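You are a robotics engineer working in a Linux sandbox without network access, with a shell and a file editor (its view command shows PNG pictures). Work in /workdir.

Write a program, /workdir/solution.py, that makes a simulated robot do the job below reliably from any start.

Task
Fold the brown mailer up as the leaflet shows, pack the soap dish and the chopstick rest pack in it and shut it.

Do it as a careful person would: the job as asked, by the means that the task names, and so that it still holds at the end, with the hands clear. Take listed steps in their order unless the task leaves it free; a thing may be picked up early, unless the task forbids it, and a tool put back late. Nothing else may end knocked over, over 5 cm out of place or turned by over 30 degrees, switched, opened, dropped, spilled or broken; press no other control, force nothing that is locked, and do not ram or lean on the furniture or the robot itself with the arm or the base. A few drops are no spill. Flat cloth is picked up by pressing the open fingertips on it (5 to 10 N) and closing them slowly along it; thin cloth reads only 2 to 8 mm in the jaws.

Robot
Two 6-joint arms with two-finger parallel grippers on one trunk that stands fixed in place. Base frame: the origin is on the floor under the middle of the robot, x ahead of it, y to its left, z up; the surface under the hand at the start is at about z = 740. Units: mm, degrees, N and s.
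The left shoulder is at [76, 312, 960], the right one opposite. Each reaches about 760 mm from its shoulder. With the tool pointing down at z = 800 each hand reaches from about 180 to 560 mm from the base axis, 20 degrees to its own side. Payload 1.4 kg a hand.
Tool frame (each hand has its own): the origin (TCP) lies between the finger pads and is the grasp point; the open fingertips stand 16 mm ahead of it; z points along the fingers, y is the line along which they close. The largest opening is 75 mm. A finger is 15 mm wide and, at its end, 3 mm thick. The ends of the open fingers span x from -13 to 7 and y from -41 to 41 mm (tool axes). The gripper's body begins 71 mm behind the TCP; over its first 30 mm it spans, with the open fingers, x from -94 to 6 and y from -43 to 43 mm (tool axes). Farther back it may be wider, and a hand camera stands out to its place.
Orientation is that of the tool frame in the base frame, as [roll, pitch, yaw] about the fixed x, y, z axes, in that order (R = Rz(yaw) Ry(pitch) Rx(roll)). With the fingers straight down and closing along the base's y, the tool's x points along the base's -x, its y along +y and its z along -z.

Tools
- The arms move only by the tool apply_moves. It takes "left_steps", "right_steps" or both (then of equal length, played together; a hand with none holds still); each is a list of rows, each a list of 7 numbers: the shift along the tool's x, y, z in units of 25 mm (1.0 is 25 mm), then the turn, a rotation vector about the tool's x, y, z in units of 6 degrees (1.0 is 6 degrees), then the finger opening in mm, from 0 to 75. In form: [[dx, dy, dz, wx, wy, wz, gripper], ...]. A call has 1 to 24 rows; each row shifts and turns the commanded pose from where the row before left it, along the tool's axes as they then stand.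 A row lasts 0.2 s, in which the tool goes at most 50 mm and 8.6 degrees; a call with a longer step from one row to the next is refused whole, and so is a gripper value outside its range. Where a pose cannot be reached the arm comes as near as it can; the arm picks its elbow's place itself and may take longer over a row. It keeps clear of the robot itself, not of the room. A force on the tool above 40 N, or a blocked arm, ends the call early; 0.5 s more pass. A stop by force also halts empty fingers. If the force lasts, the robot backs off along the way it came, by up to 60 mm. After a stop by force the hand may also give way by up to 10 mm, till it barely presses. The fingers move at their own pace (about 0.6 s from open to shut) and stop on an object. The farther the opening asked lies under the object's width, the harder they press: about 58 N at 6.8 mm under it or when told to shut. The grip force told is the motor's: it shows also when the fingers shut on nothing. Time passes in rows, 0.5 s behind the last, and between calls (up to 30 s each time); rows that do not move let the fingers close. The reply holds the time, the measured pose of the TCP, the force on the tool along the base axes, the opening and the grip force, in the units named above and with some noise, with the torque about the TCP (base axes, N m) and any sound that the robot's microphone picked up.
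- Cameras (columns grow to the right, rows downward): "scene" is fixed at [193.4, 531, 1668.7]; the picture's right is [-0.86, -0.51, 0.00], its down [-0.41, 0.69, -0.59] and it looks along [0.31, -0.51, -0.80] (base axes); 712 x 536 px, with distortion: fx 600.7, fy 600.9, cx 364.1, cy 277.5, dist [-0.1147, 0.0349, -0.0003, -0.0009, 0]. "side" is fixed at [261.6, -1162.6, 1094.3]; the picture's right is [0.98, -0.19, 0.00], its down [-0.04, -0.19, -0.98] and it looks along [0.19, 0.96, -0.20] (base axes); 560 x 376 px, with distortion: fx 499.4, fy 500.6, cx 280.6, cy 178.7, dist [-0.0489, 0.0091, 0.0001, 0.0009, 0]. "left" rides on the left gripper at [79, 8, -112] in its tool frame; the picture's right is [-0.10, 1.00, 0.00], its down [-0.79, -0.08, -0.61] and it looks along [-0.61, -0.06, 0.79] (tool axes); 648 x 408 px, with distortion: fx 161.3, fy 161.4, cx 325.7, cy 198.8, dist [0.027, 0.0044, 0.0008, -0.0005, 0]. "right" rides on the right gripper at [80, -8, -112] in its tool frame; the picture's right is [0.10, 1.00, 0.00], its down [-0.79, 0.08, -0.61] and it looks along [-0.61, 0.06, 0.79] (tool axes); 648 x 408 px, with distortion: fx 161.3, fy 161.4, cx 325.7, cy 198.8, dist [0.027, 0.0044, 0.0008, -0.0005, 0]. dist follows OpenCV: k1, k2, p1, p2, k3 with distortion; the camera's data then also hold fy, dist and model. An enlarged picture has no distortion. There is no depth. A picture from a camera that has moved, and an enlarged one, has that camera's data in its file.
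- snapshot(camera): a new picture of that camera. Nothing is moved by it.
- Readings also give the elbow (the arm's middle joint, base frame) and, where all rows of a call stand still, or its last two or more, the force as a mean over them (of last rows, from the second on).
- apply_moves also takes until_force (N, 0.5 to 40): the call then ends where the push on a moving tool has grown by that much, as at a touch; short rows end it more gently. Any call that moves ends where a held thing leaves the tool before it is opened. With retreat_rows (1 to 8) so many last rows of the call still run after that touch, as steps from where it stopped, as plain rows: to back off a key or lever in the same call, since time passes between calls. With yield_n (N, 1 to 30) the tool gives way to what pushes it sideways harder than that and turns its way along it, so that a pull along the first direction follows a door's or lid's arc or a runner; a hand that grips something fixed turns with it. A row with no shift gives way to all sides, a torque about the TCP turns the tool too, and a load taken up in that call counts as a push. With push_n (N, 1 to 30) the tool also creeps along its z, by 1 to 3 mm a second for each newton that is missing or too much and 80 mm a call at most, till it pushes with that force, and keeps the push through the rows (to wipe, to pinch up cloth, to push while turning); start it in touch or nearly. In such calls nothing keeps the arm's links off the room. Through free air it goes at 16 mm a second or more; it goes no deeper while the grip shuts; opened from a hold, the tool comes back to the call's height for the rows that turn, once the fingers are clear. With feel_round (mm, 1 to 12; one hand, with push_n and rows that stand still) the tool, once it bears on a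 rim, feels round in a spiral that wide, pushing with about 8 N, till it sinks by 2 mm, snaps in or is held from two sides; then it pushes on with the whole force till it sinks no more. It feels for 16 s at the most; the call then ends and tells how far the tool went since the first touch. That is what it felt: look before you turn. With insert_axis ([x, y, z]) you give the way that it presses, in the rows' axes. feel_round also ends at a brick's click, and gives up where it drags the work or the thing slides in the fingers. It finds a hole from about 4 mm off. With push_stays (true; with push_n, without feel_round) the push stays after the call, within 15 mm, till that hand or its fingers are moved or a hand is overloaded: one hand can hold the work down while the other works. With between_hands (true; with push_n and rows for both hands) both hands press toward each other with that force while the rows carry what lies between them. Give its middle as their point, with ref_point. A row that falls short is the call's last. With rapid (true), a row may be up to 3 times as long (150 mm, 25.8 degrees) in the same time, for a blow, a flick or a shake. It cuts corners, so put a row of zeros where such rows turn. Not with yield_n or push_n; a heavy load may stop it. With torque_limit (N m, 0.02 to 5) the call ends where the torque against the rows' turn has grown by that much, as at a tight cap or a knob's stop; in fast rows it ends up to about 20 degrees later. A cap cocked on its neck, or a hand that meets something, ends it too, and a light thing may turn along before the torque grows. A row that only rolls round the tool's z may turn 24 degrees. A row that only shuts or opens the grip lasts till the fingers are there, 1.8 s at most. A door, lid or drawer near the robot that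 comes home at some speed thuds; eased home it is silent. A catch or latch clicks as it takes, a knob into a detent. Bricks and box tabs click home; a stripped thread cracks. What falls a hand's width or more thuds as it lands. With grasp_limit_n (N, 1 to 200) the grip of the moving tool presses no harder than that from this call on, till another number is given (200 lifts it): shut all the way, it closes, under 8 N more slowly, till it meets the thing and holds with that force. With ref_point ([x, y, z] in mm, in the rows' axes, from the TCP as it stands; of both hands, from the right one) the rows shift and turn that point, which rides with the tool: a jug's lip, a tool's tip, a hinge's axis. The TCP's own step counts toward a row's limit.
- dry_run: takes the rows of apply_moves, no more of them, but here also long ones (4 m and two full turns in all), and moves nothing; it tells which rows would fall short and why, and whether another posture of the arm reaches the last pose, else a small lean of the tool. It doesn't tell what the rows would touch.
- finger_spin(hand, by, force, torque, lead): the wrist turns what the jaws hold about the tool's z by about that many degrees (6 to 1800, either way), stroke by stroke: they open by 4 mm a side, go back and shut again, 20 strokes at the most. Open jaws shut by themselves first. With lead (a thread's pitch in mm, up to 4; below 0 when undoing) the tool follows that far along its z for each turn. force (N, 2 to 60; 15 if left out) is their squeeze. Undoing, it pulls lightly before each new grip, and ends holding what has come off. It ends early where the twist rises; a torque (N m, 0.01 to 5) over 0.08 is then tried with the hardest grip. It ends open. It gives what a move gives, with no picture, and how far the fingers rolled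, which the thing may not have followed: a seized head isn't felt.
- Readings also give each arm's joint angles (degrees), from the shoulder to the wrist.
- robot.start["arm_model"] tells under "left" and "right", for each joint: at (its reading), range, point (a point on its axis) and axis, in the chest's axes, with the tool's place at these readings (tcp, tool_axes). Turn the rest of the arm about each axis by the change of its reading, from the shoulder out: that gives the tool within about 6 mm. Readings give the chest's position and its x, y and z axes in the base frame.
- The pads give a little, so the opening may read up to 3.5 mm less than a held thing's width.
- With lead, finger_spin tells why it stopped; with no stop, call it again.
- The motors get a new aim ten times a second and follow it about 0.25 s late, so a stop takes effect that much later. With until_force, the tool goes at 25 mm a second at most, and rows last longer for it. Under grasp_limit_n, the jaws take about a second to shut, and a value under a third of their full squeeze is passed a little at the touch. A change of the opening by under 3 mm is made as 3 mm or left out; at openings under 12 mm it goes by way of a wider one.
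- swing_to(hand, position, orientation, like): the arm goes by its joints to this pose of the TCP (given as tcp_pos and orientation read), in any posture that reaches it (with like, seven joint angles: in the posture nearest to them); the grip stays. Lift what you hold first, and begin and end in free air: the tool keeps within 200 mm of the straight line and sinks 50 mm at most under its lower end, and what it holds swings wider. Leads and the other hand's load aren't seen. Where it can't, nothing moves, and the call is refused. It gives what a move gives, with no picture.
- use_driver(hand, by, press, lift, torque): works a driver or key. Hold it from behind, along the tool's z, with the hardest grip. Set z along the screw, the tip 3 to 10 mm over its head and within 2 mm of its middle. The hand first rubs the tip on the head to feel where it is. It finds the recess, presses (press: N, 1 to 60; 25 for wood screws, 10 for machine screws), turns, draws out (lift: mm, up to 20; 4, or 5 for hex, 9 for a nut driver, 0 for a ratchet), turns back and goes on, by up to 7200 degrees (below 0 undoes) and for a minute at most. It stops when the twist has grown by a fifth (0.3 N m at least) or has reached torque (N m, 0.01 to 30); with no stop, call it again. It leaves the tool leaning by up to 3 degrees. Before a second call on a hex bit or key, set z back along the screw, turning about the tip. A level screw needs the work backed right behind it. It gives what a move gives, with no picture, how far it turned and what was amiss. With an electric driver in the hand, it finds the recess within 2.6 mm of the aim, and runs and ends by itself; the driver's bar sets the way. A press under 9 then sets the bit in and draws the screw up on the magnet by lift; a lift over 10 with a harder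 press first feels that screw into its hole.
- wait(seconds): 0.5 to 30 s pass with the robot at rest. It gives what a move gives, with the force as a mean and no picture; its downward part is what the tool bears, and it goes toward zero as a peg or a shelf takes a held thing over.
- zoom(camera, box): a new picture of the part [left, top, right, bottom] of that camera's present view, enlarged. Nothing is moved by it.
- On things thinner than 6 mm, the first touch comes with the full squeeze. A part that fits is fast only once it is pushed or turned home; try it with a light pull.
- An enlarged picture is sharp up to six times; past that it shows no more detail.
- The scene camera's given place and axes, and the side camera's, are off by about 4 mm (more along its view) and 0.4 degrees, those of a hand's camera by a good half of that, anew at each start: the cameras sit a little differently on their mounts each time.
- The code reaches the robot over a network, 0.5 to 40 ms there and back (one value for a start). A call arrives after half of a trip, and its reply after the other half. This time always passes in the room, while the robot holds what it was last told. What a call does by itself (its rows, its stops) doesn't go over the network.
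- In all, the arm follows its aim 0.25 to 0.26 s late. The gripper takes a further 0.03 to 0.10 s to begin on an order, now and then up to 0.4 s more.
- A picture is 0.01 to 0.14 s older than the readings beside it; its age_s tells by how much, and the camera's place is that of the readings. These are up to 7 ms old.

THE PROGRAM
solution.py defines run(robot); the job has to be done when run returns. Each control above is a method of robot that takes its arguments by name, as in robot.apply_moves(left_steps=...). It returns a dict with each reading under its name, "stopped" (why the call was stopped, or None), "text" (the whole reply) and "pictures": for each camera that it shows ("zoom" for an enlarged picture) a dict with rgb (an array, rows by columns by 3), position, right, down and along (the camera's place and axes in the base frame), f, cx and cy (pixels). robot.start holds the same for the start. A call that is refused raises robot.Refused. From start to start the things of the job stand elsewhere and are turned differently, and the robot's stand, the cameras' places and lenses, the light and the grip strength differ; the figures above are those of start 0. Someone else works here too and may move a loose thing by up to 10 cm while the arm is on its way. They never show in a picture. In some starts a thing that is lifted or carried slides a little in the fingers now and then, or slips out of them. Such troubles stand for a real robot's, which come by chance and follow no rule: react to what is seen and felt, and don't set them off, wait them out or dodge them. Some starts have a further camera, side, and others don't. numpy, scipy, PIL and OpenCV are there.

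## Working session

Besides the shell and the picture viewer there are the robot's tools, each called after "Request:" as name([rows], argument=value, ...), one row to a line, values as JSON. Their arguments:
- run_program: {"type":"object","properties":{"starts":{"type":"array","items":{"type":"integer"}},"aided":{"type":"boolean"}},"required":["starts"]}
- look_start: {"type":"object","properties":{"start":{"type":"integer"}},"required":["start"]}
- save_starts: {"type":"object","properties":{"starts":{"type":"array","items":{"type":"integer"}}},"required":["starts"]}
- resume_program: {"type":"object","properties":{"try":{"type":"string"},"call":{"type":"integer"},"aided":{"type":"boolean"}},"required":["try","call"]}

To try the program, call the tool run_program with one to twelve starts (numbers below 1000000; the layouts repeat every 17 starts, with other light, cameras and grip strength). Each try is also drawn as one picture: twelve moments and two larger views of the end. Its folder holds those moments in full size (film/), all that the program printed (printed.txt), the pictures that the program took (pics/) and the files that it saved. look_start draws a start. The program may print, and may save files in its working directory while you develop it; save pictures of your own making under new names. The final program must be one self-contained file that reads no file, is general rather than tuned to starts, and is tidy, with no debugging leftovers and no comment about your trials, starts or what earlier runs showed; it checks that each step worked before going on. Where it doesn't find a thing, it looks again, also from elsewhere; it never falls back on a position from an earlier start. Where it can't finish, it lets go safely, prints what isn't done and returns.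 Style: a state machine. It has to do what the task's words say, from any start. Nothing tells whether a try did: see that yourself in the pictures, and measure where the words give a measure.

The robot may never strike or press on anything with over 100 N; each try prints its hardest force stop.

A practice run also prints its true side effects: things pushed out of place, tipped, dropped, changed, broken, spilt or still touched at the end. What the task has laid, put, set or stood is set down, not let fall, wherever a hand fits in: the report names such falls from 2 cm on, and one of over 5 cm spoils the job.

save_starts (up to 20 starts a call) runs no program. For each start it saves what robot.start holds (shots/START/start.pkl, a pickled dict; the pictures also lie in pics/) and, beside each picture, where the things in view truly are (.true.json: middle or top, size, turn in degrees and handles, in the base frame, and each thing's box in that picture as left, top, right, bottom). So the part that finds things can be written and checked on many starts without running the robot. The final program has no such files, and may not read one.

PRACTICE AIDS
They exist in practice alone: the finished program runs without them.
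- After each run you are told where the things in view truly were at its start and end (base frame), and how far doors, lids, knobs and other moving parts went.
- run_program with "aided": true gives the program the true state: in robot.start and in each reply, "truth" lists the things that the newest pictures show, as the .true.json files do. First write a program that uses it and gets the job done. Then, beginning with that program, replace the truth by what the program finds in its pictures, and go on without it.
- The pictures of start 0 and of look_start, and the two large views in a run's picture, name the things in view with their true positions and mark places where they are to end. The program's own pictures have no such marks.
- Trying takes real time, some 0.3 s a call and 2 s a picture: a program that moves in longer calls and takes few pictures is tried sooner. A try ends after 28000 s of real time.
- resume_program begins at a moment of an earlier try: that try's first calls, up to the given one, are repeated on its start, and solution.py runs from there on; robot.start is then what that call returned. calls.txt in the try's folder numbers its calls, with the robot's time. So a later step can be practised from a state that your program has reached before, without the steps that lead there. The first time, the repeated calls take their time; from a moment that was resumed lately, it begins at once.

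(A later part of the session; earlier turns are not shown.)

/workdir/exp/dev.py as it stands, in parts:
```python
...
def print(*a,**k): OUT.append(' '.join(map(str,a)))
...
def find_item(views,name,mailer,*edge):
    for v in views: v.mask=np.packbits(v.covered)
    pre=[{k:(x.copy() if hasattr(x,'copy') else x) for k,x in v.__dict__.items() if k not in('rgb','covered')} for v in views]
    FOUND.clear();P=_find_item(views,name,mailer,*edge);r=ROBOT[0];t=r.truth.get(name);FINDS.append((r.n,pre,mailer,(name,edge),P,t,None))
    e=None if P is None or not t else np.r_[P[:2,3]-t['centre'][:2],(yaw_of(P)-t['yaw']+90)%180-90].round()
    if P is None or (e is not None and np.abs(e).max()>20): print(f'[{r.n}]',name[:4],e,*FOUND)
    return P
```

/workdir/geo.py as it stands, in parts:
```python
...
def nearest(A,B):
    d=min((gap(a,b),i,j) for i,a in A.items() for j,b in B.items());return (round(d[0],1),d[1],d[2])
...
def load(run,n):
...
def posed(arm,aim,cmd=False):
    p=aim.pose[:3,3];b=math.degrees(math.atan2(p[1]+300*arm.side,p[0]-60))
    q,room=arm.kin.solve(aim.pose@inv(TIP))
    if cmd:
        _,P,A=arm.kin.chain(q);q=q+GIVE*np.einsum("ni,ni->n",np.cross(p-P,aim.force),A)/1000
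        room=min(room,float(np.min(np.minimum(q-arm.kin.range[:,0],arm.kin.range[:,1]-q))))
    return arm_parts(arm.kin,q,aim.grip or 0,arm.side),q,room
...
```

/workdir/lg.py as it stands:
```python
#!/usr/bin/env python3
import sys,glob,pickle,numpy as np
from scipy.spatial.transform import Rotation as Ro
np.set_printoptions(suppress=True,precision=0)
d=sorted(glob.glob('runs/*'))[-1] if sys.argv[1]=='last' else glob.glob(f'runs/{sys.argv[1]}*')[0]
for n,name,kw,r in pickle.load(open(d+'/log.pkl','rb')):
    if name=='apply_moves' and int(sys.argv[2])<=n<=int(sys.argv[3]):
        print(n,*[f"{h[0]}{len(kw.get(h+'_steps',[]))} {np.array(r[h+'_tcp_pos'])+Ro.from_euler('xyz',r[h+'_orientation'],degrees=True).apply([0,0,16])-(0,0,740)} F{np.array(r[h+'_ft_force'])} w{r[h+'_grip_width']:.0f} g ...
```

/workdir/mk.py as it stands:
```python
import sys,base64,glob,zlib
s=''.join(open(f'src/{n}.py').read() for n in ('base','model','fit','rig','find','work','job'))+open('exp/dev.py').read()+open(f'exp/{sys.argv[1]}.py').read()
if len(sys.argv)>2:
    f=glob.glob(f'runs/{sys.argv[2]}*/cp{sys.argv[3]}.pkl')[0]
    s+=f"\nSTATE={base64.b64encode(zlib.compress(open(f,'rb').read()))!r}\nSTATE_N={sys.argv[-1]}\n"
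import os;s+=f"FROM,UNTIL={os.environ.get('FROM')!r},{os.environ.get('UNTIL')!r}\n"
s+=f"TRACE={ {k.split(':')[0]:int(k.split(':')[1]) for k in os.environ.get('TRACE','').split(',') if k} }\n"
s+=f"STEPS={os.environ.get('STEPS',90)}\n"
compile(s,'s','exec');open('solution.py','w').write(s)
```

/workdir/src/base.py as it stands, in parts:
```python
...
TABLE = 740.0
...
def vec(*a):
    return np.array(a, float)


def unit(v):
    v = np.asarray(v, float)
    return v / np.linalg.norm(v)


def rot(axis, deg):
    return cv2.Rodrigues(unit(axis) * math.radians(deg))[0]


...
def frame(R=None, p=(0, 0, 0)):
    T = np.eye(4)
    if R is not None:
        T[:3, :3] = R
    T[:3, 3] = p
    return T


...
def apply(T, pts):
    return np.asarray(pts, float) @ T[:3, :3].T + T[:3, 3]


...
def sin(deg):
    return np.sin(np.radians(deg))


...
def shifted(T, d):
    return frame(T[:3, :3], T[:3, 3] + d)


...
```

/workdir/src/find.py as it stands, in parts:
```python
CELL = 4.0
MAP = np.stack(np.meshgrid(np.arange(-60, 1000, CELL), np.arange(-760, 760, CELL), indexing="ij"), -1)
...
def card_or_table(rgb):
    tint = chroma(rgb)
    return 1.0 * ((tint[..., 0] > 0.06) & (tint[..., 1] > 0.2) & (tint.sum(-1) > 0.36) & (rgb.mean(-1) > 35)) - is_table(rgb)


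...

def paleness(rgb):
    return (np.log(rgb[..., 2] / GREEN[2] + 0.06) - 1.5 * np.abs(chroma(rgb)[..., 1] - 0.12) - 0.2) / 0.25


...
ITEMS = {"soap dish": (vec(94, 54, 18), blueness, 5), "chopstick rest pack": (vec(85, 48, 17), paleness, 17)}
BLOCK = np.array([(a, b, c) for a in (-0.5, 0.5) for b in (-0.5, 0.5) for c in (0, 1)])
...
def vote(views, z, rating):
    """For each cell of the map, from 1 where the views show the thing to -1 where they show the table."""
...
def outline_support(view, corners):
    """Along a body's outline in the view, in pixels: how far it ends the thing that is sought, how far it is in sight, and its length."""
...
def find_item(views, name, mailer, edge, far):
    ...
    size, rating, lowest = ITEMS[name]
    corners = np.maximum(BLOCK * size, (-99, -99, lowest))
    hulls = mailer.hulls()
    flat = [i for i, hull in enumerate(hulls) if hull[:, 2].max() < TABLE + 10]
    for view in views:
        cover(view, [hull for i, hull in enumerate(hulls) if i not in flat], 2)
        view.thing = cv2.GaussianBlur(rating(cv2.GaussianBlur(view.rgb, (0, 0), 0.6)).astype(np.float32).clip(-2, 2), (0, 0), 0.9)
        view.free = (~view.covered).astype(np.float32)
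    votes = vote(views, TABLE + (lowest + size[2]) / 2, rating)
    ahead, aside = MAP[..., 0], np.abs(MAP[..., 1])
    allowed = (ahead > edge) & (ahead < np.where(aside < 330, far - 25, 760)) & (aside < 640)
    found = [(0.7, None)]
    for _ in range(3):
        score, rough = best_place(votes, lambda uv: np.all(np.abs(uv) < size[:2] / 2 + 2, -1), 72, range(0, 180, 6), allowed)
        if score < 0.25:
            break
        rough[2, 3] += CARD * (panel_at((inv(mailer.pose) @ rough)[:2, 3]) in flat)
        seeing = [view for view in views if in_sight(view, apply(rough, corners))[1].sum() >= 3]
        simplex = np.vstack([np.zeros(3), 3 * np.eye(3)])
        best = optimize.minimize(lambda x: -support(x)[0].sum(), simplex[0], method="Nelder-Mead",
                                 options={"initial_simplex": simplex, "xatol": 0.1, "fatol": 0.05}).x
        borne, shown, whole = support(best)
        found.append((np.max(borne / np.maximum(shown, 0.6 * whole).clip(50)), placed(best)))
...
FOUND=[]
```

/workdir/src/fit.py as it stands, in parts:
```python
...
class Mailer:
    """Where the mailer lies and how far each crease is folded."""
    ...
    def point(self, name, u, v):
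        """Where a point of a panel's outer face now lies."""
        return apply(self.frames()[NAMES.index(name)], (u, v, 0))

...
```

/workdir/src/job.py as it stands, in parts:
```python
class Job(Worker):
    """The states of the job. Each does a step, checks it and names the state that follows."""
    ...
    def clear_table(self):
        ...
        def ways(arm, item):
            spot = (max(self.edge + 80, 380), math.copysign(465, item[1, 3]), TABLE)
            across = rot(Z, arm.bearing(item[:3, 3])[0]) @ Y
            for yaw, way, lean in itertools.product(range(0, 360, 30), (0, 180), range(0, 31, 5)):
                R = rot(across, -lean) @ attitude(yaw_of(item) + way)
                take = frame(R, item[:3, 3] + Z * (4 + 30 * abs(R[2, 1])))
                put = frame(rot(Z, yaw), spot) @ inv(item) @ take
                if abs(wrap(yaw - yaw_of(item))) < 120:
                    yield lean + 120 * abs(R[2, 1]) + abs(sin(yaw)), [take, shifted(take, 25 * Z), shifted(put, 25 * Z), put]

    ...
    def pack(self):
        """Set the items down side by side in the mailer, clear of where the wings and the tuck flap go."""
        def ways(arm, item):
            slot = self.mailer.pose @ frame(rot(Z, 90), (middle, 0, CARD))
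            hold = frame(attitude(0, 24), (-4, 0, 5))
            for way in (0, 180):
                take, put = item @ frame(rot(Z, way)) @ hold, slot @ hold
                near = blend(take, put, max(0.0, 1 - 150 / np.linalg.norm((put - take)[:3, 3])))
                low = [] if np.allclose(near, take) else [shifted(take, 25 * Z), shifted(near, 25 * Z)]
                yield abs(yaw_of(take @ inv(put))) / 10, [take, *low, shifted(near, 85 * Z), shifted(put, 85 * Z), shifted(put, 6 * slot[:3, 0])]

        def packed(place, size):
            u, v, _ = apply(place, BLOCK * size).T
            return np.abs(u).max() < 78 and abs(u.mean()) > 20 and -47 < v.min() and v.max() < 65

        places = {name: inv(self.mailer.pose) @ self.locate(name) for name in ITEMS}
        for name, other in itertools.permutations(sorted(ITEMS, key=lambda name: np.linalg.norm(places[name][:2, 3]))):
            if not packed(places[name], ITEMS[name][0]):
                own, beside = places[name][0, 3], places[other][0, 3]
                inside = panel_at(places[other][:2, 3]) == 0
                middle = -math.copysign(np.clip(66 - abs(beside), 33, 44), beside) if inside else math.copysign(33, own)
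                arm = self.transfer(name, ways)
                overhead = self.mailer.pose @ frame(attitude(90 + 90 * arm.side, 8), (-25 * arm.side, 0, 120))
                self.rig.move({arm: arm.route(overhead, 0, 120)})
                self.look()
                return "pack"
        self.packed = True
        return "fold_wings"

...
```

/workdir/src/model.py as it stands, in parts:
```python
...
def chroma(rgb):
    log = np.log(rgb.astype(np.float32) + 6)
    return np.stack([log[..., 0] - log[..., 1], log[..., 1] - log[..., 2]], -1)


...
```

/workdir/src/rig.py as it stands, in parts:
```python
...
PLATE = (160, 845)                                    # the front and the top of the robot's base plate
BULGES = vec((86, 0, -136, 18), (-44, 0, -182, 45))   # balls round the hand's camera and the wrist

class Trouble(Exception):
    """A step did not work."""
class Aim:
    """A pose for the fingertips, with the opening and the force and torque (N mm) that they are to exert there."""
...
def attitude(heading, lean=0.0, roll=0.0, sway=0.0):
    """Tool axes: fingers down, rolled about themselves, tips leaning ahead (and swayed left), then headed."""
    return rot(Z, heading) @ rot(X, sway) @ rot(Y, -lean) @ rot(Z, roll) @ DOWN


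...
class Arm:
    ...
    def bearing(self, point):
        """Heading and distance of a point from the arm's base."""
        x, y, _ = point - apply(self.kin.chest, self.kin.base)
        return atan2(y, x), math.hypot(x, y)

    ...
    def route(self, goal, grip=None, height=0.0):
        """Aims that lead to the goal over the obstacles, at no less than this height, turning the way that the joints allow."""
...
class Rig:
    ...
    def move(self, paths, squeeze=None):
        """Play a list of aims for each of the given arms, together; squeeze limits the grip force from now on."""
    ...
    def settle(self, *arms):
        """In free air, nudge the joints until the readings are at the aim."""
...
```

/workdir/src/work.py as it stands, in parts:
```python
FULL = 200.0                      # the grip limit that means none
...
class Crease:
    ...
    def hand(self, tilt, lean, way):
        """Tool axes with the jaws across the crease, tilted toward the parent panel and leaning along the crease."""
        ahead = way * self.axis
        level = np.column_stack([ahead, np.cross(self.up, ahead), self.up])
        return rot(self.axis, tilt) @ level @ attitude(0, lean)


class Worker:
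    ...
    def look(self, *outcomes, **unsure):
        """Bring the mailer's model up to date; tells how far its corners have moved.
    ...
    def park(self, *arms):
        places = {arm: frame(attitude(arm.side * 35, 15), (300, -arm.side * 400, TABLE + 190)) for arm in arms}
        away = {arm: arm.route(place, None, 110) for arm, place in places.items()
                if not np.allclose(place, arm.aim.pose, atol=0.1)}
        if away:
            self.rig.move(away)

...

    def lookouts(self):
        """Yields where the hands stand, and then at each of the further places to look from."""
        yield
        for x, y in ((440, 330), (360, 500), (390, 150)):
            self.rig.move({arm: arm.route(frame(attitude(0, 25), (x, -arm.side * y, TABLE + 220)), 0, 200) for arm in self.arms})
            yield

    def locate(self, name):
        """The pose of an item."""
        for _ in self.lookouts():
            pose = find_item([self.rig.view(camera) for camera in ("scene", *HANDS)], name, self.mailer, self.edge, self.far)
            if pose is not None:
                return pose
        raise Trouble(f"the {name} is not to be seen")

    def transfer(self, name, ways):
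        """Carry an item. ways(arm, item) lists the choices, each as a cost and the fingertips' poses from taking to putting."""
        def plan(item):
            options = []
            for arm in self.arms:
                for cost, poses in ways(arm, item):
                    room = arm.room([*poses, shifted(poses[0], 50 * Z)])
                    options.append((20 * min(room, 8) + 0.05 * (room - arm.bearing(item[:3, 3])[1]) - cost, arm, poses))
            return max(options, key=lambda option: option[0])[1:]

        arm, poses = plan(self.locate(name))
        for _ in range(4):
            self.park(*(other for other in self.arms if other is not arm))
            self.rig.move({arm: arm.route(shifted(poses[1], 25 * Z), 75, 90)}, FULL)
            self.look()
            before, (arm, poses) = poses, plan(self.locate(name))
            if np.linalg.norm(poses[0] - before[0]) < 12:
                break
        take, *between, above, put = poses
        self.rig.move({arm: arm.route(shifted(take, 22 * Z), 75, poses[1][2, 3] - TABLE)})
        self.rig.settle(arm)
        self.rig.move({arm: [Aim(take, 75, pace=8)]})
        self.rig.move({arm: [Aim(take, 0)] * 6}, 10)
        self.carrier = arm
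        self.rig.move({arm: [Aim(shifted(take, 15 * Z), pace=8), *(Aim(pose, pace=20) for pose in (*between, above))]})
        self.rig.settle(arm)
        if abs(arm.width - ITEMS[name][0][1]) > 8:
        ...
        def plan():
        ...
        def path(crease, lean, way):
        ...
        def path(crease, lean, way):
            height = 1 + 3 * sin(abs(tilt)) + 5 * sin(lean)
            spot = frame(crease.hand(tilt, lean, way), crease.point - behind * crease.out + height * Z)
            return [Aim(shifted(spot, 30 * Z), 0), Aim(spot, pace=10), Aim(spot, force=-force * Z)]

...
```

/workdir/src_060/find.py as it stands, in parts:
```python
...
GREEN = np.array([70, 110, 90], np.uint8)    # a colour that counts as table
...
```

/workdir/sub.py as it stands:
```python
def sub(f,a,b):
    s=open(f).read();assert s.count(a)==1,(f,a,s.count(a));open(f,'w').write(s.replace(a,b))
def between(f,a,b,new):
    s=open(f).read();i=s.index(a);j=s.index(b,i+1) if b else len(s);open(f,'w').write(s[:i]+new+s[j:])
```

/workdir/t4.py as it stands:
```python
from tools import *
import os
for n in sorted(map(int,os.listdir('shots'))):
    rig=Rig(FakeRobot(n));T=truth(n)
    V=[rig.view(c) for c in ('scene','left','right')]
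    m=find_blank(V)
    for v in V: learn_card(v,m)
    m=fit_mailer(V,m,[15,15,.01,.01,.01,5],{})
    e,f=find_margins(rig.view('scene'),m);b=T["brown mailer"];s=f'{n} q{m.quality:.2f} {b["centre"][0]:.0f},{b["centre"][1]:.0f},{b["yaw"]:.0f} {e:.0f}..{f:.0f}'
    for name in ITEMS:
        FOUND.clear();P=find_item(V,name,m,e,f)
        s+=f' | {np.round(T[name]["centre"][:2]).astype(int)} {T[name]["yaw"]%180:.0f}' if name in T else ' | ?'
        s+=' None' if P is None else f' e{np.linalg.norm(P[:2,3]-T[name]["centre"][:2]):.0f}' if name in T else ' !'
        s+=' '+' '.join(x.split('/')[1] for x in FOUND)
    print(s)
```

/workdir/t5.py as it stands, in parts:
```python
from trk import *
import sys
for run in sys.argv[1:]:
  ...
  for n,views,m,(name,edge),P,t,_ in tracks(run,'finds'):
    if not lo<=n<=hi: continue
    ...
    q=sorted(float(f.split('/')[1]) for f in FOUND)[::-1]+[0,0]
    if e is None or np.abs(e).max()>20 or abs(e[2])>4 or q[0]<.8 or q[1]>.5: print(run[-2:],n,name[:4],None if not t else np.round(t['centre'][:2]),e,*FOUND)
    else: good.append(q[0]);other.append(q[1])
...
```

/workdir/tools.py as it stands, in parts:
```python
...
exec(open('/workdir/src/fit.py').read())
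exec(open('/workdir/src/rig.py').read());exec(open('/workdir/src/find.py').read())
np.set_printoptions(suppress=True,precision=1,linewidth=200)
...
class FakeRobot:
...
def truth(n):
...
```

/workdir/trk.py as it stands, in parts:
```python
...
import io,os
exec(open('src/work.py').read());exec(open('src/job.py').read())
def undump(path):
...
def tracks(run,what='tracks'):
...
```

View /workdir/pics/m.png

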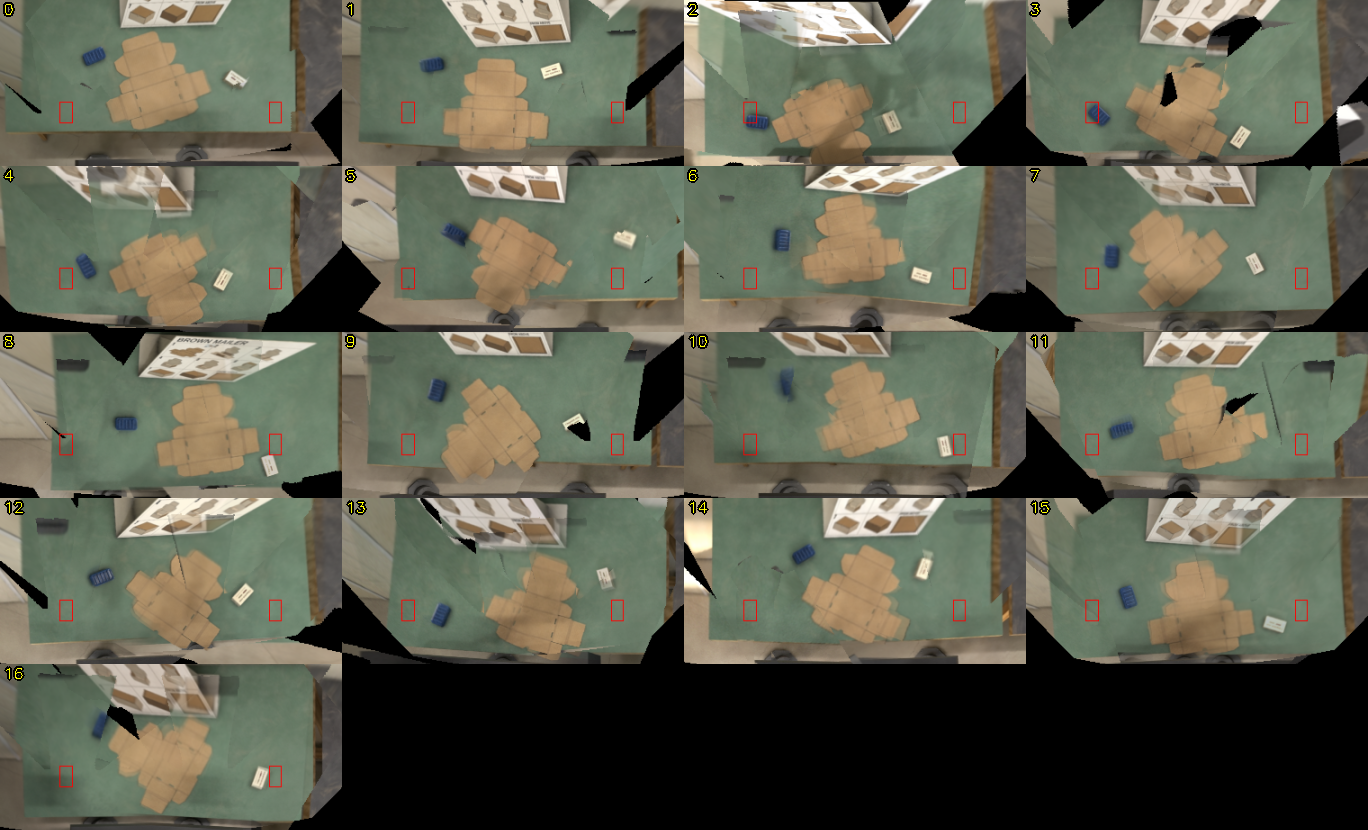

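```bash
cd /workdir && cat > e.py <<'E'
from sub import *
sub('src/find.py','''& (aside < 640)
    found = [(0.7, None)]''','''& (aside < 640)
    allowed &= ndimage.uniform_filter(vote(views, TABLE, lambda rgb: 2 * np.abs(card_or_table(rgb)) - 1), 40) > -0.35
    found = [(0.75, None)]''')
sub('src/find.py','''    votes = vote(views, TABLE + (lowest + size[2]) / 2, rating)
''','''    votes = ndimage.grey_closing(vote(views, TABLE + (lowest + size[2]) / 2, rating), 4)
''')
sub('src/find.py','score < 0.25','score < 0.2')
E
python3 e.py;python3 t5.py 061_start3:0-100 061_start0 061_start15:0-640 056; python3 t4.py | cut -d'|' -f2,3 | sed 's/\[[^]]*\] [0-9]* //g' | tr '\n' ';'; cat geo.py dry.py exp/dr*.py
```

```text
t3 35 chop [ 265. -170.] None .27/.53 .22/.00 .21/.00
t3 39 chop [ 265. -170.] None .27/.53 .22/.00 .21/.00
t3 43 chop [ 265. -170.] None .24/.63 .21/.00
t3 65 chop [ 265. -170.] None .27/.55 .22/.00 .22/.00
t3 69 chop [ 265. -170.] None .24/.66 .21/.56
t3 87 soap [352. 438.] [-23.   9.   2.] .73/.91 .24/.00 .21/.00
t3 90 chop [ 265. -170.] [-2.  6.  2.] .73/.94 .60/.60 .26/.35
t3 94 chop [ 265. -170.] None .29/.53 .21/.00 .21/.00
t3 98 chop [ 265. -170.] None .24/.60 .23/.58 .20/.00
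061_start3 6 0.85 0.895 0
t0 58 chop [ 515. -277.] [ 2.  4. -5.] .74/.98 .20/.00
t0 102 chop [ 380. -466.] None .26/.64 .25/.06 .22/.00
t0 520 soap [382. 459.] None .25/.00
t0 524 soap [382. 459.] None .37/.43 .23/.04
061_start0 19 0.88 0.95 0.06
15 60 chop [ 316. -324.] None .27/.00 .21/.00
15 563 soap [387. 454.] None .24/.00 .21/.00
15 567 soap [387. 454.] None .38/.35 .24/.01
15 625 soap [407.  23.] None .56/.60 .23/.29 .23/.02
15 628 chop [ 316. -324.] None .22/.00 .21/.00
15 632 chop [ 316. -324.] None .22/.00 .21/.00
15 640 chop [ 316. -324.] None .31/.32 .24/.00 .24/.25
061_start15 12 0.84 0.935 0.26
056 10 0.89 0.935 0.42
 e5 .96 .00 | e4 .99 .00; e1 .95 .00 | e1 .99; e3 .96 .00 | e4 .99 .39 .28; e7 .95 .00 | e7 .99 .59 .00; e5 .95 .00 .00 | e2 .99 .00 .00; e3 .89 .92 .00 | e6 .94 .40 .33; e3 .96 | e3 .98; e8 .94 | e5 .99; e2 .94 | e4 .99 .27; e1 .95 .01 .00 | e2 1.00; e8 .94 | e6 .99 .00; e2 .95 .00 | e3 .98 .36; e3 .93 | e2 .99; e4 .93 .00 | e6 .98 .00 .00; e6 .96 | e2 .98 .49 .11; e4 .96 | e5 .98 .33 .32; e5 .94 | e4 .98 .00 .00;from tools import *
from scipy.spatial import ConvexHull
def cyl(a,b,r,n=10):
    a,b=np.array(a,float),np.array(b,float);d=unit(b-a);e=unit(np.cross(d,X if abs(d[0])<.8 else Y));f=np.cross(d,e)
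    return np.array([p+r*(e*math.cos(t)+f*math.sin(t)) for p in (a,b) for t in np.arange(n)*2*math.pi/n])
def arm_parts(kin,q,grip,side):
    T,P,A=kin.chain(q);out={}
    for k,h in enumerate(hand_hulls(grip)): out[f'h{k}']=apply(T,h)
    Rc=rot(Y,-38);c=vec(80,-8*side,-112)
    out['cam']=apply(T,np.array([(x,y,z) for x in(-10,10) for y in(-10,10) for z in(-21,0)])@Rc.T+c)
    out['stalk']=apply(T,cyl((-20,0,-124),c+Rc@vec(0,0,-13),6,4))
    out['motor']=cyl(P[4]+A[4]*8,P[4]-A[4]*48,33)
    j=P[4]+A[4]*((P[5]-P[4])@A[4])
    out['link']=cyl(P[3],P[3]+(j-P[3])*.6,33)
    out['j4']=cyl(P[3]-35*A[3],P[3]+35*A[3],30)
    d=unit(P[3]-P[2]);n=np.cross(d,A[2])
    out['fore']=cyl(P[2]+60*d+45*n,P[3],30)
    out['upper']=cyl(P[1],P[2],36)
    return out
def draw_parts(im,view,parts,s=1,col=(0,255,255)):
    for h in parts.values():
        px=(view.project(h)+.5)*s-.5
        cv2.polylines(im,[cv2.convexHull((px*16).astype(np.int32))],True,col,1,cv2.LINE_AA,4)

import base64
def gap(a,b):
    ca,cb=a.mean(0),b.mean(0);far=np.linalg.norm(ca-cb)-np.linalg.norm(a-ca,axis=1).max()-np.linalg.norm(b-cb,axis=1).max()
    if far>80: return far
    D=(a[:,None]-b[None]).reshape(-1,3)
    w=optimize.nnls(np.vstack([D.T,np.full(len(D),100.)]),vec(0,0,0,100),maxiter=5000)[0]
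    return float(np.linalg.norm(D.T@w/w.sum()))
def nearest(A,B):
    d=min((gap(a,b),i,j) for i,a in A.items() for j,b in B.items());return (round(d[0],1),d[1],d[2])
SLAB={'slab':np.array([(x,y,z) for x in(-60,160) for y in(-430,430) for z in(785,845)],float)}
def load(run,n):
    import __main__
    def rich(o):
        if isinstance(o,tuple) and len(o)==3 and isinstance(o[0],str) and o[0]=='@':
            x=object.__new__(globals()[o[1]]); x.__dict__.update(rich(o[2])); return x
        if isinstance(o,dict): return {k:rich(v) for k,v in o.items()}
        if isinstance(o,list): return [rich(v) for v in o]
        return o
    return rich(pickle.load(open(glob.glob(f'/workdir/runs/{run}*/cp{n}.pkl')[0],'rb')))
def posed(arm,aim,cmd=False):
    p=aim.pose[:3,3];b=math.degrees(math.atan2(p[1]+300*arm.side,p[0]-60))
    q,room=arm.kin.solve(aim.pose@inv(TIP))
    if cmd:
        _,P,A=arm.kin.chain(q);q=q+GIVE*np.einsum("ni,ni->n",np.cross(p-P,aim.force),A)/1000
        room=min(room,float(np.min(np.minimum(q-arm.kin.range[:,0],arm.kin.range[:,1]-q))))
    return arm_parts(arm.kin,q,aim.grip or 0,arm.side),q,room
def panels(m):
    return {n:apply(T,[(u,v,z) for u,v in PANELS[n][3] for z in(0,CARD)]) for n,T in zip(NAMES,m.frames())}
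def check(aims,m=None,tag=''):
    C={a:posed(a,x,True) for a,x in aims.items()};Rl={a:posed(a,x)[0] for a,x in aims.items()};s=tag
    for a,(p,q,room) in C.items():
        low=min((h[:,2].min()-TABLE,k) for k,h in Rl[a].items() if k not in('h0','h4'))
        s+=f' | {a.hand[0]} room {room:.0f} slab {nearest(p,SLAB)[0]:.0f} low {low[0]:.0f}{low[1]}'
        if m:
            for k,h in panels(m).items():
                d=nearest(Rl[a],{k:h})
                if d[0]<12: s+=f' {k}:{d[0]:.0f}{d[1]}'
    if len(C)==2: s+=f' | arms {nearest(*[c[0] for c in C.values()])} real {nearest(*Rl.values())[0]}'
    print(s);return list(Rl.values())
def render(parts,m,eye=(-.5,-1,.6),size=380,span=520):
    d=-unit(eye);r=unit(np.cross(d,Z));dn=np.cross(d,r);c=m.pose[:3,3]+Z*90
    im=np.full((size,size,3),(90,130,105),np.uint8);zb=np.full((size,size),1e9);yy,xx=np.mgrid[:size,:size]
    for P,col in [(panels(m),(215,170,110))]+[(p,k) for p,k in zip(parts,((120,120,200),(200,110,110)))]:
        for h in P.values():
            L=(h-c)@np.array([r,dn,d]).T*size/span+(size/2,size/2,0);H=ConvexHull(L,qhull_options='QJ')
            for f,e in zip(H.simplices,H.equations):
                if e[2]>-.02: continue
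                mk=np.zeros((size,size),np.uint8);cv2.fillConvexPoly(mk,(L[f,:2]*16).astype(np.int32),1,8,4);i=np.nonzero(mk)
                z=np.clip(-(e[0]*i[1]+e[1]*i[0]+e[3])/e[2],L[f,2].min(),L[f,2].max());o=z<zb[i];i=(i[0][o],i[1][o])
                zb[i]=z[o];im[i]=np.array(col)*(.6+.4*(e[:3]@unit((-.4,-.6,-.7))))
    return im
def pad(R,p,w,toward): return frame(R,np.array(p,float)+np.sign(R[:,1]@toward)*R[:,1]*w/2)
_s=FakeRobot(12).start;L,R=Arm(_s,'left'),Arm(_s,'right')
"""kinematic dry run of solution.py: joint room, slab, table, panel and arm-arm clearance"""
import sys,traceback,geo,builtins,numpy as np,os
G={'__name__':'dry','DRY':True};exec(open('solution.py').read(),G)
Arm,Rig,Worker,Job=G['Arm'],G['Rig'],G['Worker'],G['Job'];P=builtins.print
def where(): return '<'.join(f'{f.name}:{f.lineno}' for f in traceback.extract_stack()[::-1] if f.filename=='<string>' and f.name not in('move','send','<listcomp>','<dictcomp>','run','play','main'))[:70]
row0=Arm.row
def row(s,aim):
    r=row0(s,aim);qc,room=s.kin.solve(s.command);s.__dict__.setdefault('trace',[]).append((qc,room,aim.grip,s.q_aim));s.last=s.trace[-1];return r
Arm.row=row
ROWS=[0];JOB=[];PANEL=os.environ.get('PANEL','lid tuck wingL wingR').split()
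def send(s,rows,squeeze):
    n=max(map(len,rows.values()));ROWS[0]+=n+2.5;s.robot.n+=1;w=[(99,)]*5
    f=sys._getframe()
    while f and not isinstance(f.f_locals.get('self',f.f_locals.get('job')),Worker): f=f.f_back
    m=f.f_locals.get('self',f.f_locals.get('job')).mailer
    for i in sorted({*range(0,n,3),n-1}):
        C={}
        for a in s.arms.values():
            q,room,g,qa=a.trace[i] if a.hand in rows else getattr(a,'last',(a.q,99,a.width,a.q))
            C[a]=geo.arm_parts(a.kin,q,g,a.side)
            if a.hand in rows:
                w[0]=min(w[0],(round(room),a.hand,str(q.round())));w[1]=min(w[1],geo.nearest(C[a],geo.SLAB)+(a.hand,))
                R={k:h for k,h in geo.arm_parts(a.kin,qa+a.error(qa),g,a.side).items() if k not in('h0','h4','h1','h5')}
                w[3]=min(w[3],min((round(h[:,2].min()-740),k,a.hand) for k,h in R.items()))
                if m and m.angles['back']>20: w[4]=min(w[4],geo.nearest(R,{k:h for k,h in zip(G['NAMES'],m.hulls()) if k in PANEL})+(a.hand,))
        w[2]=min(w[2],geo.nearest(*C.values()))
    bad=[f'{k}{x}' for k,x,l in zip(('room','slab','arms','table','panel'),w,(5,30,35,8,10)) if x[0]<l]
    if bad: P(*bad,where())
    for a in s.arms.values():
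        a.trace=[];a.q=a.q_aim.copy();a.reading=a.kin.chain(a.q)[0];a.width=a.aim.grip
Rig.send=send
def move(self,paths,squeeze=None):
    paths={arm:arm.spread(aims) for arm,aims in paths.items()};n=max(map(len,paths.values()))
    self.send({arm.hand:[arm.row(p[min(i,len(p)-1)]) for i in range(n)] for arm,p in paths.items()},squeeze)
Rig.move=move;Rig.settle=lambda *a:0
def look(s,*o,**k):
    if o: s.mailer=s.mailer.copy(**o[0])
    s.left.obstacles=s.right.obstacles=G['facing_points'](s.mailer.frames(),G['GRID_PANEL'],G['GRID'],G['Z']*2000)[0]
    return 0
Worker.look=look
def survey(s):
    x,y,yaw=eval(os.environ.get('AT','390,40,180'));s.mailer=G['Mailer'](G['frame'](G['rot'](G['Z'],yaw),(x,y,740)));s.edge,s.far=240,700
    s.lid_arm,s.front_arm=(s.right,s.left)[::1 if abs(yaw)>90 else -1];return 'lift_edges'
Job.survey=survey
class Fake(geo.FakeRobot):
    Refused=ValueError
    def __getattr__(s,n): return lambda **k:{'text':''}
try: G['main'](G['Counter'](Fake(12)))
except Exception as e: P('EXC',repr(e),[(f.name,f.lineno) for f in traceback.extract_tb(e.__traceback__)][1:])
P('dry done',round(ROWS[0]*.2),'s')
def main(robot):
    job=Job(robot);job.survey();job.mailer=Mailer(frame(rot(Z,-90),(415,0,740)),dict(front=80,back=88,lid=-20,tuck=25,front_earR=98,back_earR=98,outerR=0,front_earL=-20,back_earL=-30,innerR=25));play(job,FROM,UNTIL)
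def main(robot):
    job=Job(robot);job.survey();job.mailer=Mailer(frame(rot(Z,-90),(422,0,740)),dict(front=90,back=90,lid=4,tuck=52,wingR=90,wingL=90,**{k+t:90 for k in('outer','top','inner','front_ear','back_ear') for t in 'RL'}));job.look();play(job,FROM,UNTIL)
def main(robot):
    job=Job(robot);play(job,'survey',UNTIL)
```

```bash
cd /workdir && python3 - <<'E'
import pickle,glob
for run,ns in (('061_start3',range(56,64)),):
  for n,name,kw,r in pickle.load(open(f'runs/{run}/log.pkl','rb')):
    if name=='apply_moves' and 70<n<86: print(n,r['right_tcp_pos'],r['right_orientation'],r['right_joint angles'],r['stopped'],[l for l in r['text'].split('\n') if 'body' in l])
E
```

```text
74 [307.6, -167.7, 853.4] [-173.3, -0.7, -87.4] [38.1, 9.5, 0.0, 124.9, 40.5, 94.5, -54.7] None []
75 [272.6, -170.9, 799.5] [178.7, -1.2, -46.9] [42.3, 11.4, 0.0, 137.9, 32.0, 91.2, -90.8] None ["right hand out of reach, approached as far as the arm can: row 11 (row 11: the arm would meet the robot's body; short by 5.0 mm and 4.0 degrees)"]
76 [274.2, -168.5, 865.1] [179.5, -1.0, -46.4] [42.3, 1.3, 0.0, 130.7, 48.5, 91.1, -91.3] None []
77 [269.2, -171.0, 851.7] [178.2, -0.4, -38.5] [42.2, 1.5, 0.0, 133.9, 46.3, 90.6, -99.3] None []
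78 [261.9, -172.1, 840.9] [177.1, 0.9, -34.5] [42.6, 2.2, 0.0, 135.9, 45.0, 89.8, -103.0] None []
79 [261.8, -171.6, 841.1] [177.0, 0.7, -34.9] [42.8, 2.3, 0.0, 135.8, 45.0, 90.0, -102.3] None []
80 [290.7, -408.1, 950.9] [177.8, 13.8, -147.3] [-25.3, -3.5, 0.0, 113.4, 64.6, 77.1, -57.6] None []
```

```bash
cd /workdir && cat > t10.py <<'E'
from trk import *
for n,views,m,(name,edge),P,t,_ in tracks('061_start0','finds'):
    if n==102:
        V=views();find_item(V,name,m,edge,750)
        print(P[:3,3],[np.round(outline_support(v,apply(P,np.maximum(BLOCK*ITEMS[name][0],(-99,-99,17))))) for v in V])
        votes=vote(V,TABLE+17,paleness);i,j=((P[:2,3]-MAP[0,0])/CELL).astype(int)
        print((votes[i-16:i+17:2,j-12:j+13:2]*9).astype(int))
E
python3 t10.py
```

```text
[ 381.2 -462.5  740. ] [array([ 47.,  79., 108.], dtype=float32), array([ 1., 36., 56.], dtype=float32), array([153., 242., 257.], dtype=float32)]
[[-8 -8 -8 -7 -7 -7 -8 -8 -7 -6 -7 -7 -7]
 [-8 -8 -8 -8 -8 -8 -8 -9 -9 -8 -7 -7 -7]
 [-8 -8 -8 -8 -8 -9 -9 -9 -9 -9 -8 -8 -8]
 [-8 -8 -8 -6  9  8  8  8  9  6 -9 -8 -8]
 [-8 -8 -8 -5  9  7  9  9  9  9 -9 -8 -8]
 [-9 -9 -8 -5  9  4  9  9  9  8 -9 -9 -9]
 [-9 -9 -9 -7  8  1  4  5  5  5 -9 -9 -9]
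 [-9 -9 -9 -9 -1 -9 -4 -5 -6 -2 -9 -9 -9]
 [-9 -9 -9 -9 -9 -9 -9 -9 -9 -7 -9 -9 -9]
 [-9  0  0 -9 -8 -9 -9 -9 -9 -7 -9 -9 -9]
 [ 0  0  0 -9 -7 -9 -9 -9 -9 -6 -9 -9 -9]
 [ 0  0  0 -9 -5 -9 -9 -9 -9 -7 -9 -9 -9]
 [ 0  0  0 -9 -6 -9 -9 -9 -8 -6 -9 -9 -9]
 [ 0  0  0 -9 -6 -9 -9 -8 -7 -7 -9 -9 -9]
 [ 0  0  0 -9 -9 -9 -9 -9 -9 -9 -9 -9 -9]
 [ 0  0 -9 -9 -9 -9 -9 -9 -9 -9 -9 -9 -9]
 [ 0  0 -9 -9 -9 -9 -9 -9 -9 -9 -9 -9 -9]]
```

```bash
cd /workdir && cat > e.py <<'E'
from sub import *
between('src/find.py','def paleness','\n\n\n# For','''def paleness(rgb):
    return 2.5 * np.log(rgb[..., 2] / GREEN[2] + 0.06) - 8 * np.linalg.norm(chroma(rgb) - (0.06, 0.13), axis=-1) + 0.7''')
sub('t5.py',"if e is None or np.abs(e).max()>20 or abs(e[2])>4 or q[0]<.8 or q[1]>.5: print(run[-2:],n,name[:4],None if not t else np.round(t['centre'][:2]),e,*FOUND)","if e is None or np.abs(e).max()>20 or abs(e[2])>4 or q[0]<.8 or q[1]>.5: print(n,name[:4],e,*q[:2],end=' | ')")
E
python3 e.py;python3 t5.py 061_start3:0-100 061_start0 061_start15:0-640 056; python3 t4.py | cut -d'|' -f3 | sed 's/\[[^]]*\] [0-9]* //g' | tr '\n' ';'
```

```text
35 chop None 0.37 0 | 39 chop None 0.38 0 | 43 chop None 0.63 0.42 | 47 chop None 0.0 0 | 50 chop None 0.0 0 | 65 chop None 0.39 0 | 69 chop None 0.65 0.52 | 73 chop [-2.  7.  5.] 0.83 0 | 87 soap [-23.   9.   2.] 0.91 0.0 | 90 chop [-3.  5.  3.] 0.94 0.61 | 94 chop None 0.49 0 | 98 chop None 0.59 0.59 | 061_start3 3 0.9 0.94 0.46
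520 soap None 0.0 0 | 524 soap None 0.43 0.04 | 061_start0 21 0.9 0.96 0.35
60 chop None 0.45 0 | 563 soap None 0.0 0.0 | 567 soap None 0.35 0.01 | 625 soap None 0.6 0.29 | 628 chop None 0.46 0.27 | 632 chop None 0.26 0.0 | 640 chop None 0.5 0.33 | 061_start15 12 0.84 0.935 0.48
056 10 0.89 0.96 0.4
 e2 .95 .01; e1 .98; e4 .98 .62 .37; e7 .99 .57 .82; e3 .99 .00 .00; e6 .89 .42 .30; e3 .96; e6 .98 .42 .43; e4 .98 .32 .33; e3 .98 .51 .35; e7 .98 .38 .38; e2 .96 .39 .36; e2 .96 .09 .30; e5 .96 .33 .34; e2 .95 .43 .32; e4 .97 .32 .38; e5 .97;
```

```bash
cd /workdir && cat > e.py <<'E'
from sub import *
sub('src/rig.py','''BULGES = vec((86, 0, -136, 18), (-44, 0, -182, 45))   # balls round the hand's camera and the wrist''','''
# Balls round the hand's camera, the wrist and the fingers' roots, from the fingertips.
BULGES = vec((86, 0, -136, 18), (-44, 0, -182, 45), (-90, 58, -82, 8), (-90, -58, -82, 8))''')
between('src/work.py','    def lookouts','    def locate','''    def hover(self, arm, point):
        """Bring a hand's camera as nearly over a point as the arm allows, with the fingertips at the point's height."""
        poses = [frame(R, point - share * (R @ (80, 0, -128)) * (1, 1, 0))
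                 for share in (1, 0.6, 0.2, -0.4) for turn in (20, 0, -20) for lean in (0, 10, 20)
                 for R in [attitude(arm.bearing(point)[0] + turn * arm.side, lean)]]
        self.park(*(other for other in self.arms if other is not arm))
        self.rig.move({arm: arm.route(max(poses, key=lambda pose: min(arm.room([pose]), 8)), 0, point[2] - TABLE)})

    def lookouts(self):
        """Yields where the hands stand, and then at each of the further places to look from."""
        yield
        self.park(*self.arms)
        yield
        for spot in (None, (250, 200), (330, 450)):
            for arm in self.arms[::-1]:
                self.hover(arm, vec(spot[0], -arm.side * spot[1], TABLE + 190) if spot else self.mailer.pose[:3, 3] + 130 * Z)
                yield

''')
sub('src/job.py','''                arm = self.transfer(name, ways)
                overhead = self.mailer.pose @ frame(attitude(90 + 90 * arm.side, 8), (-25 * arm.side, 0, 120))
                self.rig.move({arm: arm.route(overhead, 0, 120)})
''','''                arm = self.transfer(name, ways)
                self.hover(arm, apply(self.mailer.pose, (55 * arm.side, -15, 120)))
''')
sub('src/job.py','range(0, 31, 5)):','range(-15, 41, 5)):')
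sub('src/job.py','yield lean + 120','yield abs(lean) + 120')
E
python3 e.py
cat > t11.py <<'E'
from trk import *
import geo
rng=np.random.default_rng(0)
class Stop(Exception): pass
def probe(job,name,item,state):
    def transfer(nm,ways):
        options=[]
        for arm in job.arms:
            for cost,poses in ways(arm,item):
                room=arm.room([*poses,shifted(poses[0],50*Z)])
                options.append((20*min(room,8)+0.05*(room-arm.bearing(item[:3,3])[1])-cost,arm,poses,room))
        raise Stop(max(options,key=lambda o:o[0]))
    job.transfer=transfer;job.locate=lambda n:item if n==name else frame(None,(380,1465,740))
    try: getattr(job,state)()
    except Stop as e:
        _,arm,poses,room=e.args[0];R=poses[0][:3,:3]
        slab=min(geo.nearest(geo.posed(arm,Aim(T,75))[0],geo.SLAB)[0] for T in poses)
        return arm.hand[0],round(room),round(slab),round(math.degrees(math.acos(-R[2,2]))),round(math.degrees(math.asin(abs(R[2,1]))))
for n in range(17):
    job=Job(FakeRobot(n));T=truth(n);job.edge=240;job.mailer=Mailer(frame(rot(Z,-90),(415,0,740)))
    for name in ITEMS:
        c=np.array(T[name]['centre'][:2]);item=frame(rot(Z,T[name]['yaw']),(*c,740))
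        print(n if 'soap' in name else '',c.round().astype(int),probe(job,name,item,'clear_table') or ('stay',probe(job,name,item,'pack')),end=' ')
    print()
E
python3 t11.py | tr -d "'," ; python3 - <<'E'
import os;os.chdir('/workdir')
import sys;sys.path.insert(0,'.')
from tools import *
print(FakeRobot(0).start['arm_model']['right']['range'])
E
```

```text
0 [617 342] (l 11 82 10 9)  [ 515 -277] (r 16 81 0 0) 
1 [587 351] (l 9 81 5 5)  [ 560 -179] (r 14 80 5 5) 
2 [340 439] (stay (l 26 82 24 0))  [ 334 -142] (r 22 81 0 0) 
3 [352 438] (stay (l 21 73 24 0))  [ 265 -170] (r 9 42 5 5) 
4 [397 378] (l 34 81 0 0)  [ 367 -222] (r 34 81 0 0) 
5 [577 251] (l 8 80 0 0)  [ 547 -497] (r 10 81 5 5) 
6 [542 333] (l 10 81 5 1)  [ 400 -314] (r 34 81 0 0) 
7 [485 368] (l 19 81 0 0)  [ 447 -270] (r 28 80 0 0) 
8 [475 207] (l 27 81 0 0)  [ 274 -426] (r 9 53 5 4) 
9 [605 314] (l 12 81 20 6)  [ 463 -280] (r 29 81 0 0) 
10 [615 306] (l 9 81 20 5)  [ 368 -409] (r 32 81 0 0) 
11 [439 338] (l 34 81 0 0)  [ 465 -348] (r 24 81 0 0) 
12 [530 313] (l 15 81 0 0)  [ 433 -319] (r 32 81 0 0) 
13 [337 322] (l 23 81 0 0)  [ 506 -420] (r 11 81 0 0) 
14 [619 224] (l 10 80 20 15)  [ 557 -310] (r 13 80 10 3) 
15 [432 314] (l 31 80 0 0)  [ 316 -324] (r 33 81 0 0) 
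16 [572 294] (l 8 80 10 4)  [ 379 -406] (r 34 81 0 0) 
[[-148.0, 173.0], [-88.0, 118.0], [0.0, 0.0], [2.0, 175.0], [-88.0, 88.0], [2.0, 178.0], [-118.0, 118.0]]
```

```bash
cd /workdir && cat > e.py <<'E'
from sub import *
between('src/work.py','''        arm, poses = plan(self.locate(name))
        for _''','        take, *between','''        before = np.inf
        for _ in range(6):
            item = self.locate(name)
            arm, poses = plan(item)
            self.park(*(other for other in self.arms if other is not arm))
            if arm.room(poses[:2]) < 4 or abs(poses[0][2, 1]) > sin(8):
                self.nudge(arm, item[:3, 3] + (ITEMS[name][0][2] - 3) * Z)
            elif np.linalg.norm(item[:3, 3] - before) < 20:
                break
            else:
                self.rig.move({arm: arm.route(shifted(poses[0], 50 * Z), 75, 90)}, FULL)
                before = item[:3, 3]
            self.look()
        else:
            raise Trouble(f"the {name} cannot be reached")
''')
sub('src/work.py','''    def transfer(self, name, ways):''','''    def nudge(self, arm, top):
        """Drag an item that lies awkwardly toward the middle of the arm's reach, under a fingertip on its top."""
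        way = unit((vec(400, -400 * arm.side, 0) - top) * (1, 1, 0))
        start = max((frame(attitude(arm.bearing(top)[0], lean), top) for lean in (0, 10, 20, 30, 40, 50, -10, -20, -30)),
                    key=lambda pose: min(arm.room([pose, shifted(pose, 100 * way)]), 8))
        end, force = shifted(start, 100 * way), 2.5 * way - 5 * Z
        self.rig.move({arm: arm.route(shifted(start, 25 * Z), 0, 90)}, FULL)
        self.rig.settle(arm)
        self.rig.move({arm: [Aim(start, force=-5 * Z, pace=8), Aim(end, force=force, pace=12), Aim(end), Aim(shifted(end, 70 * Z))]})

    def transfer(self, name, ways):''')
E
python3 e.py; ./lg.py 061_start0 654 688; sed -n '/shut_lid/,$p' runs/061_start0/out.txt | cut -c1-200
```

```text
654 l4 [404  89  75] F[-1  0 -1] w0 g44 r4 [459  -7 211] F[2 1 1] w70 g0
655 l1 [404  88  74] F[-2  0  1] w0 g44 r1 [458  -6 211] F[ 1  0 -0] w70 g0
656 l0 [404  88  74] F[-0  0  0] w0 g45 r1 [459  -5 214] F[-1 -2 -1] w70 g0
657 l0 [404  88  74] F[-1  1  0] w0 g44 r1 [461  -5 215] F[2 2 2] w70 g0
658 l24 [400  90  64] F[ 0  2 12] w0 g44 r24 [387  -6 125] F[-1  0  2] w63 g0
659 l6 [400  90  64] F[-2  2 12] w0 g44 r6 [388  -6 115] F[0 4 2] w52 g1
660 l0 [400  90  64] F[-1  2 12] w0 g44 r2 [388  -6 109] F[-0  1  2] w52 g0
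661 l0 [400  90  64] F[-0  2 12] w0 g44 r1 [388  -6 110] F[-2 -1  1] w52 g1
662 l0 [400  90  64] F[-1  2 13] w0 g44 r1 [389  -6 111] F[-3 -1  2] w52 g0
663 l0 [400  90  64] F[-0  2 12] w0 g44 r1 [388  -5 110] F[-4 -4  2] w52 g1
668 l0 [399  90  64] F[ 0  2 13] w0 g44 r20 [425   2  95] F[ 1 -3 15] w55 g7
669 l6 [403  89  82] F[ 1 -0 -0] w0 g44 r6 [371 -12 122] F[-0  1 -0] w54 g2
670 l13 [309 396 195] F[-1  0  0] w0 g44 r13 [ 298 -408  193] F[-0  0  0] w54 g0
687 l7 [292 407 252] F[-1 -1 -2] w0 g44 r7 [ 282 -414  252] F[-1  3 -3] w74 g0
688 l1 [292 407 252] F[1 0 1] w0 g44 r1 [ 284 -412  253] F[-0  1 -1] w74 g0
==shut_lid 648
[667] q.74.68 box 406,-3,-90 lid=45 tuck=111 
   ! 669 stopped in row 6 (right hand): the held thing left the tool
TROUBLE 686 the mailer is not to be seen as expected shut_lid:1704 look_at_lid:1709
==recover 686
[745] q.14.15.11.60.64.64 box 338,-34,-101 lid=4 tuck=60 BAD wingL:102/93 lid:90/4 wingR:94/90 tuck:117/60
==fold_tuck 745
==shut_lid 745
==press_lid 745
==None 745
```

```bash
cd /workdir && FROM=shut_lid STEPS=1 TRACE=shut_lid:3 python3 mk.py all 061_start0 648
```

```text
(no output)
```

Request:
resume_program(try="061_start0", call=648, aided=true)

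```text
start 0: the program ran to its end; ended at 801 s after 82 calls; force stops 0; side effects: post box lid is still touched; post box flap is still touched; picture: runs/062_start0/film.png
truly, at the start (base frame, mm): brown mailer middle [444.0, 57.0, 741.0], turned -72.0 degrees; soap dish middle [617.0, 342.0, 749.0], turned -66.0 degrees; brown mailer inside top [448.0, 58.0, 743.0], turned -72.0 degrees; chopstick rest pack middle [515.0, -277.0, 748.0], turned -124.0 degrees; brown mailer right front ear middle [400.0, -85.0, 741.0], turned to -0.0 degrees (shut 90.0, open 0.0); brown mailer front wall middle [362.0, 29.0, 741.0], turned to 0.0 degrees (shut 90.0, open 0.0); brown mailer right outer wall middle [485.0, -65.0, 741.0], turned to -0.0 degrees (shut 90.0, open 0.0); brown mailer right wall top middle [495.0, -97.0, 741.0], turned to 0.0 degrees (shut 90.0, open 0.0); brown mailer right inner wall middle [506.0, -128.0, 741.0], turned to 0.0 degrees (shut 90.0, open 0.0); brown mailer left front ear middle [325.0, 144.0, 741.0], turned to -0.0 degrees (shut 90.0, open 0.0); brown mailer right back ear middle [564.0, -30.0, 741.0], turned to 0.0 degrees (shut 90.0, open 0.0); brown mailer back wall middle [528.0, 84.0, 741.0], turned to -0.0 degrees (shut 90.0, open 0.0); brown mailer left outer wall middle [404.0, 179.0, 741.0], turned to -0.0 degrees (shut 90.0, open 0.0); brown mailer left inner wall middle [383.0, 241.0, 741.0], turned to 0.0 degrees (shut 90.0, open 0.0); brown mailer left wall top middle [393.0, 210.0, 741.0], turned to 0.0 degrees (shut 90.0, open 0.0); brown mailer right lid wing middle [644.0, 8.0, 741.0], turned to 0.0 degrees (shut 90.0, open 0.0)
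truly, at the end (base frame, mm): brown mailer middle [355.0, -160.0, 782.0], turned -100.0 degrees; soap dish middle [368.0, -123.0, 780.0], turned 169.0 degrees; brown mailer inside top [359.0, -160.0, 783.0], turned -100.0 degrees; chopstick rest pack middle [352.0, -188.0, 801.0], turned 168.0 degrees; brown mailer lid middle [438.0, -139.0, 888.0], turned to -16.0 degrees (shut 90.0, open 0.0); brown mailer tuck flap middle [432.0, -120.0, 942.0], turned to 100.4 degrees (shut 90.0, open 0.0); brown mailer left lid wing middle [431.0, -53.0, 869.0], turned to 93.2 degrees (shut 90.0, open 0.0); brown mailer back wall middle [415.0, -161.0, 809.0], turned to 89.1 degrees (shut 90.0, open 0.0); brown mailer right lid wing middle [404.0, -215.0, 922.0], turned to 90.2 degrees (shut 90.0, open 0.0); brown mailer left wall top middle [375.0, -52.0, 810.0], turned to 91.1 degrees (shut 90.0, open 0.0); brown mailer right wall top middle [345.0, -231.0, 868.0], turned to 93.2 degrees (shut 90.0, open 0.0); brown mailer left back ear middle [405.0, -67.0, 779.0], turned to 89.5 degrees (shut 90.0, open 0.0); brown mailer right back ear middle [374.0, -246.0, 838.0], turned to 89.5 degrees (shut 90.0, open 0.0); brown mailer left inner wall middle [372.0, -65.0, 783.0], turned to 88.2 degrees (shut 90.0, open 0.0); brown mailer right inner wall middle [343.0, -236.0, 838.0], turned to 86.2 degrees (shut 90.0, open 0.0); brown mailer left outer wall middle [373.0, -58.0, 780.0], turned to 89.5 degrees (shut 90.0, open 0.0)
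truly, parts that move: brown mailer right front ear turns from 90 (shut) to 0 (open) degrees: -0 at the start, -26.3 to 172 on the way, 89.5 at the end; brown mailer front wall turns from 90 (shut) to 0 (open) degrees: 0 at the start, 0 to 147.4 on the way, 89.5 at the end; brown mailer right outer wall turns from 90 (shut) to 0 (open) degrees: -0 at the start, -0 to 90.5 on the way, 89.6 at the end; brown mailer right wall top turns from 90 (shut) to 0 (open) degrees: 0 at the start, 0 to 97.9 on the way, 93.2 at the end; brown mailer right inner wall turns from 90 (shut) to 0 (open) degrees: 0 at the start, 0 to 108.8 on the way, 86.2 at the end; brown mailer left front ear turns from 90 (shut) to 0 (open) degrees: -0 at the start, -26.3 to 171 on the way, 89.8 at the end; brown mailer right back ear turns from 90 (shut) to 0 (open) degrees: 0 at the start, -65.5 to 157.3 on the way, 89.5 at the end; brown mailer back wall turns from 90 (shut) to 0 (open) degrees: -0 at the start, -0 to 158.7 on the way, 89.1 at the end
real 76 ==recover 730
```

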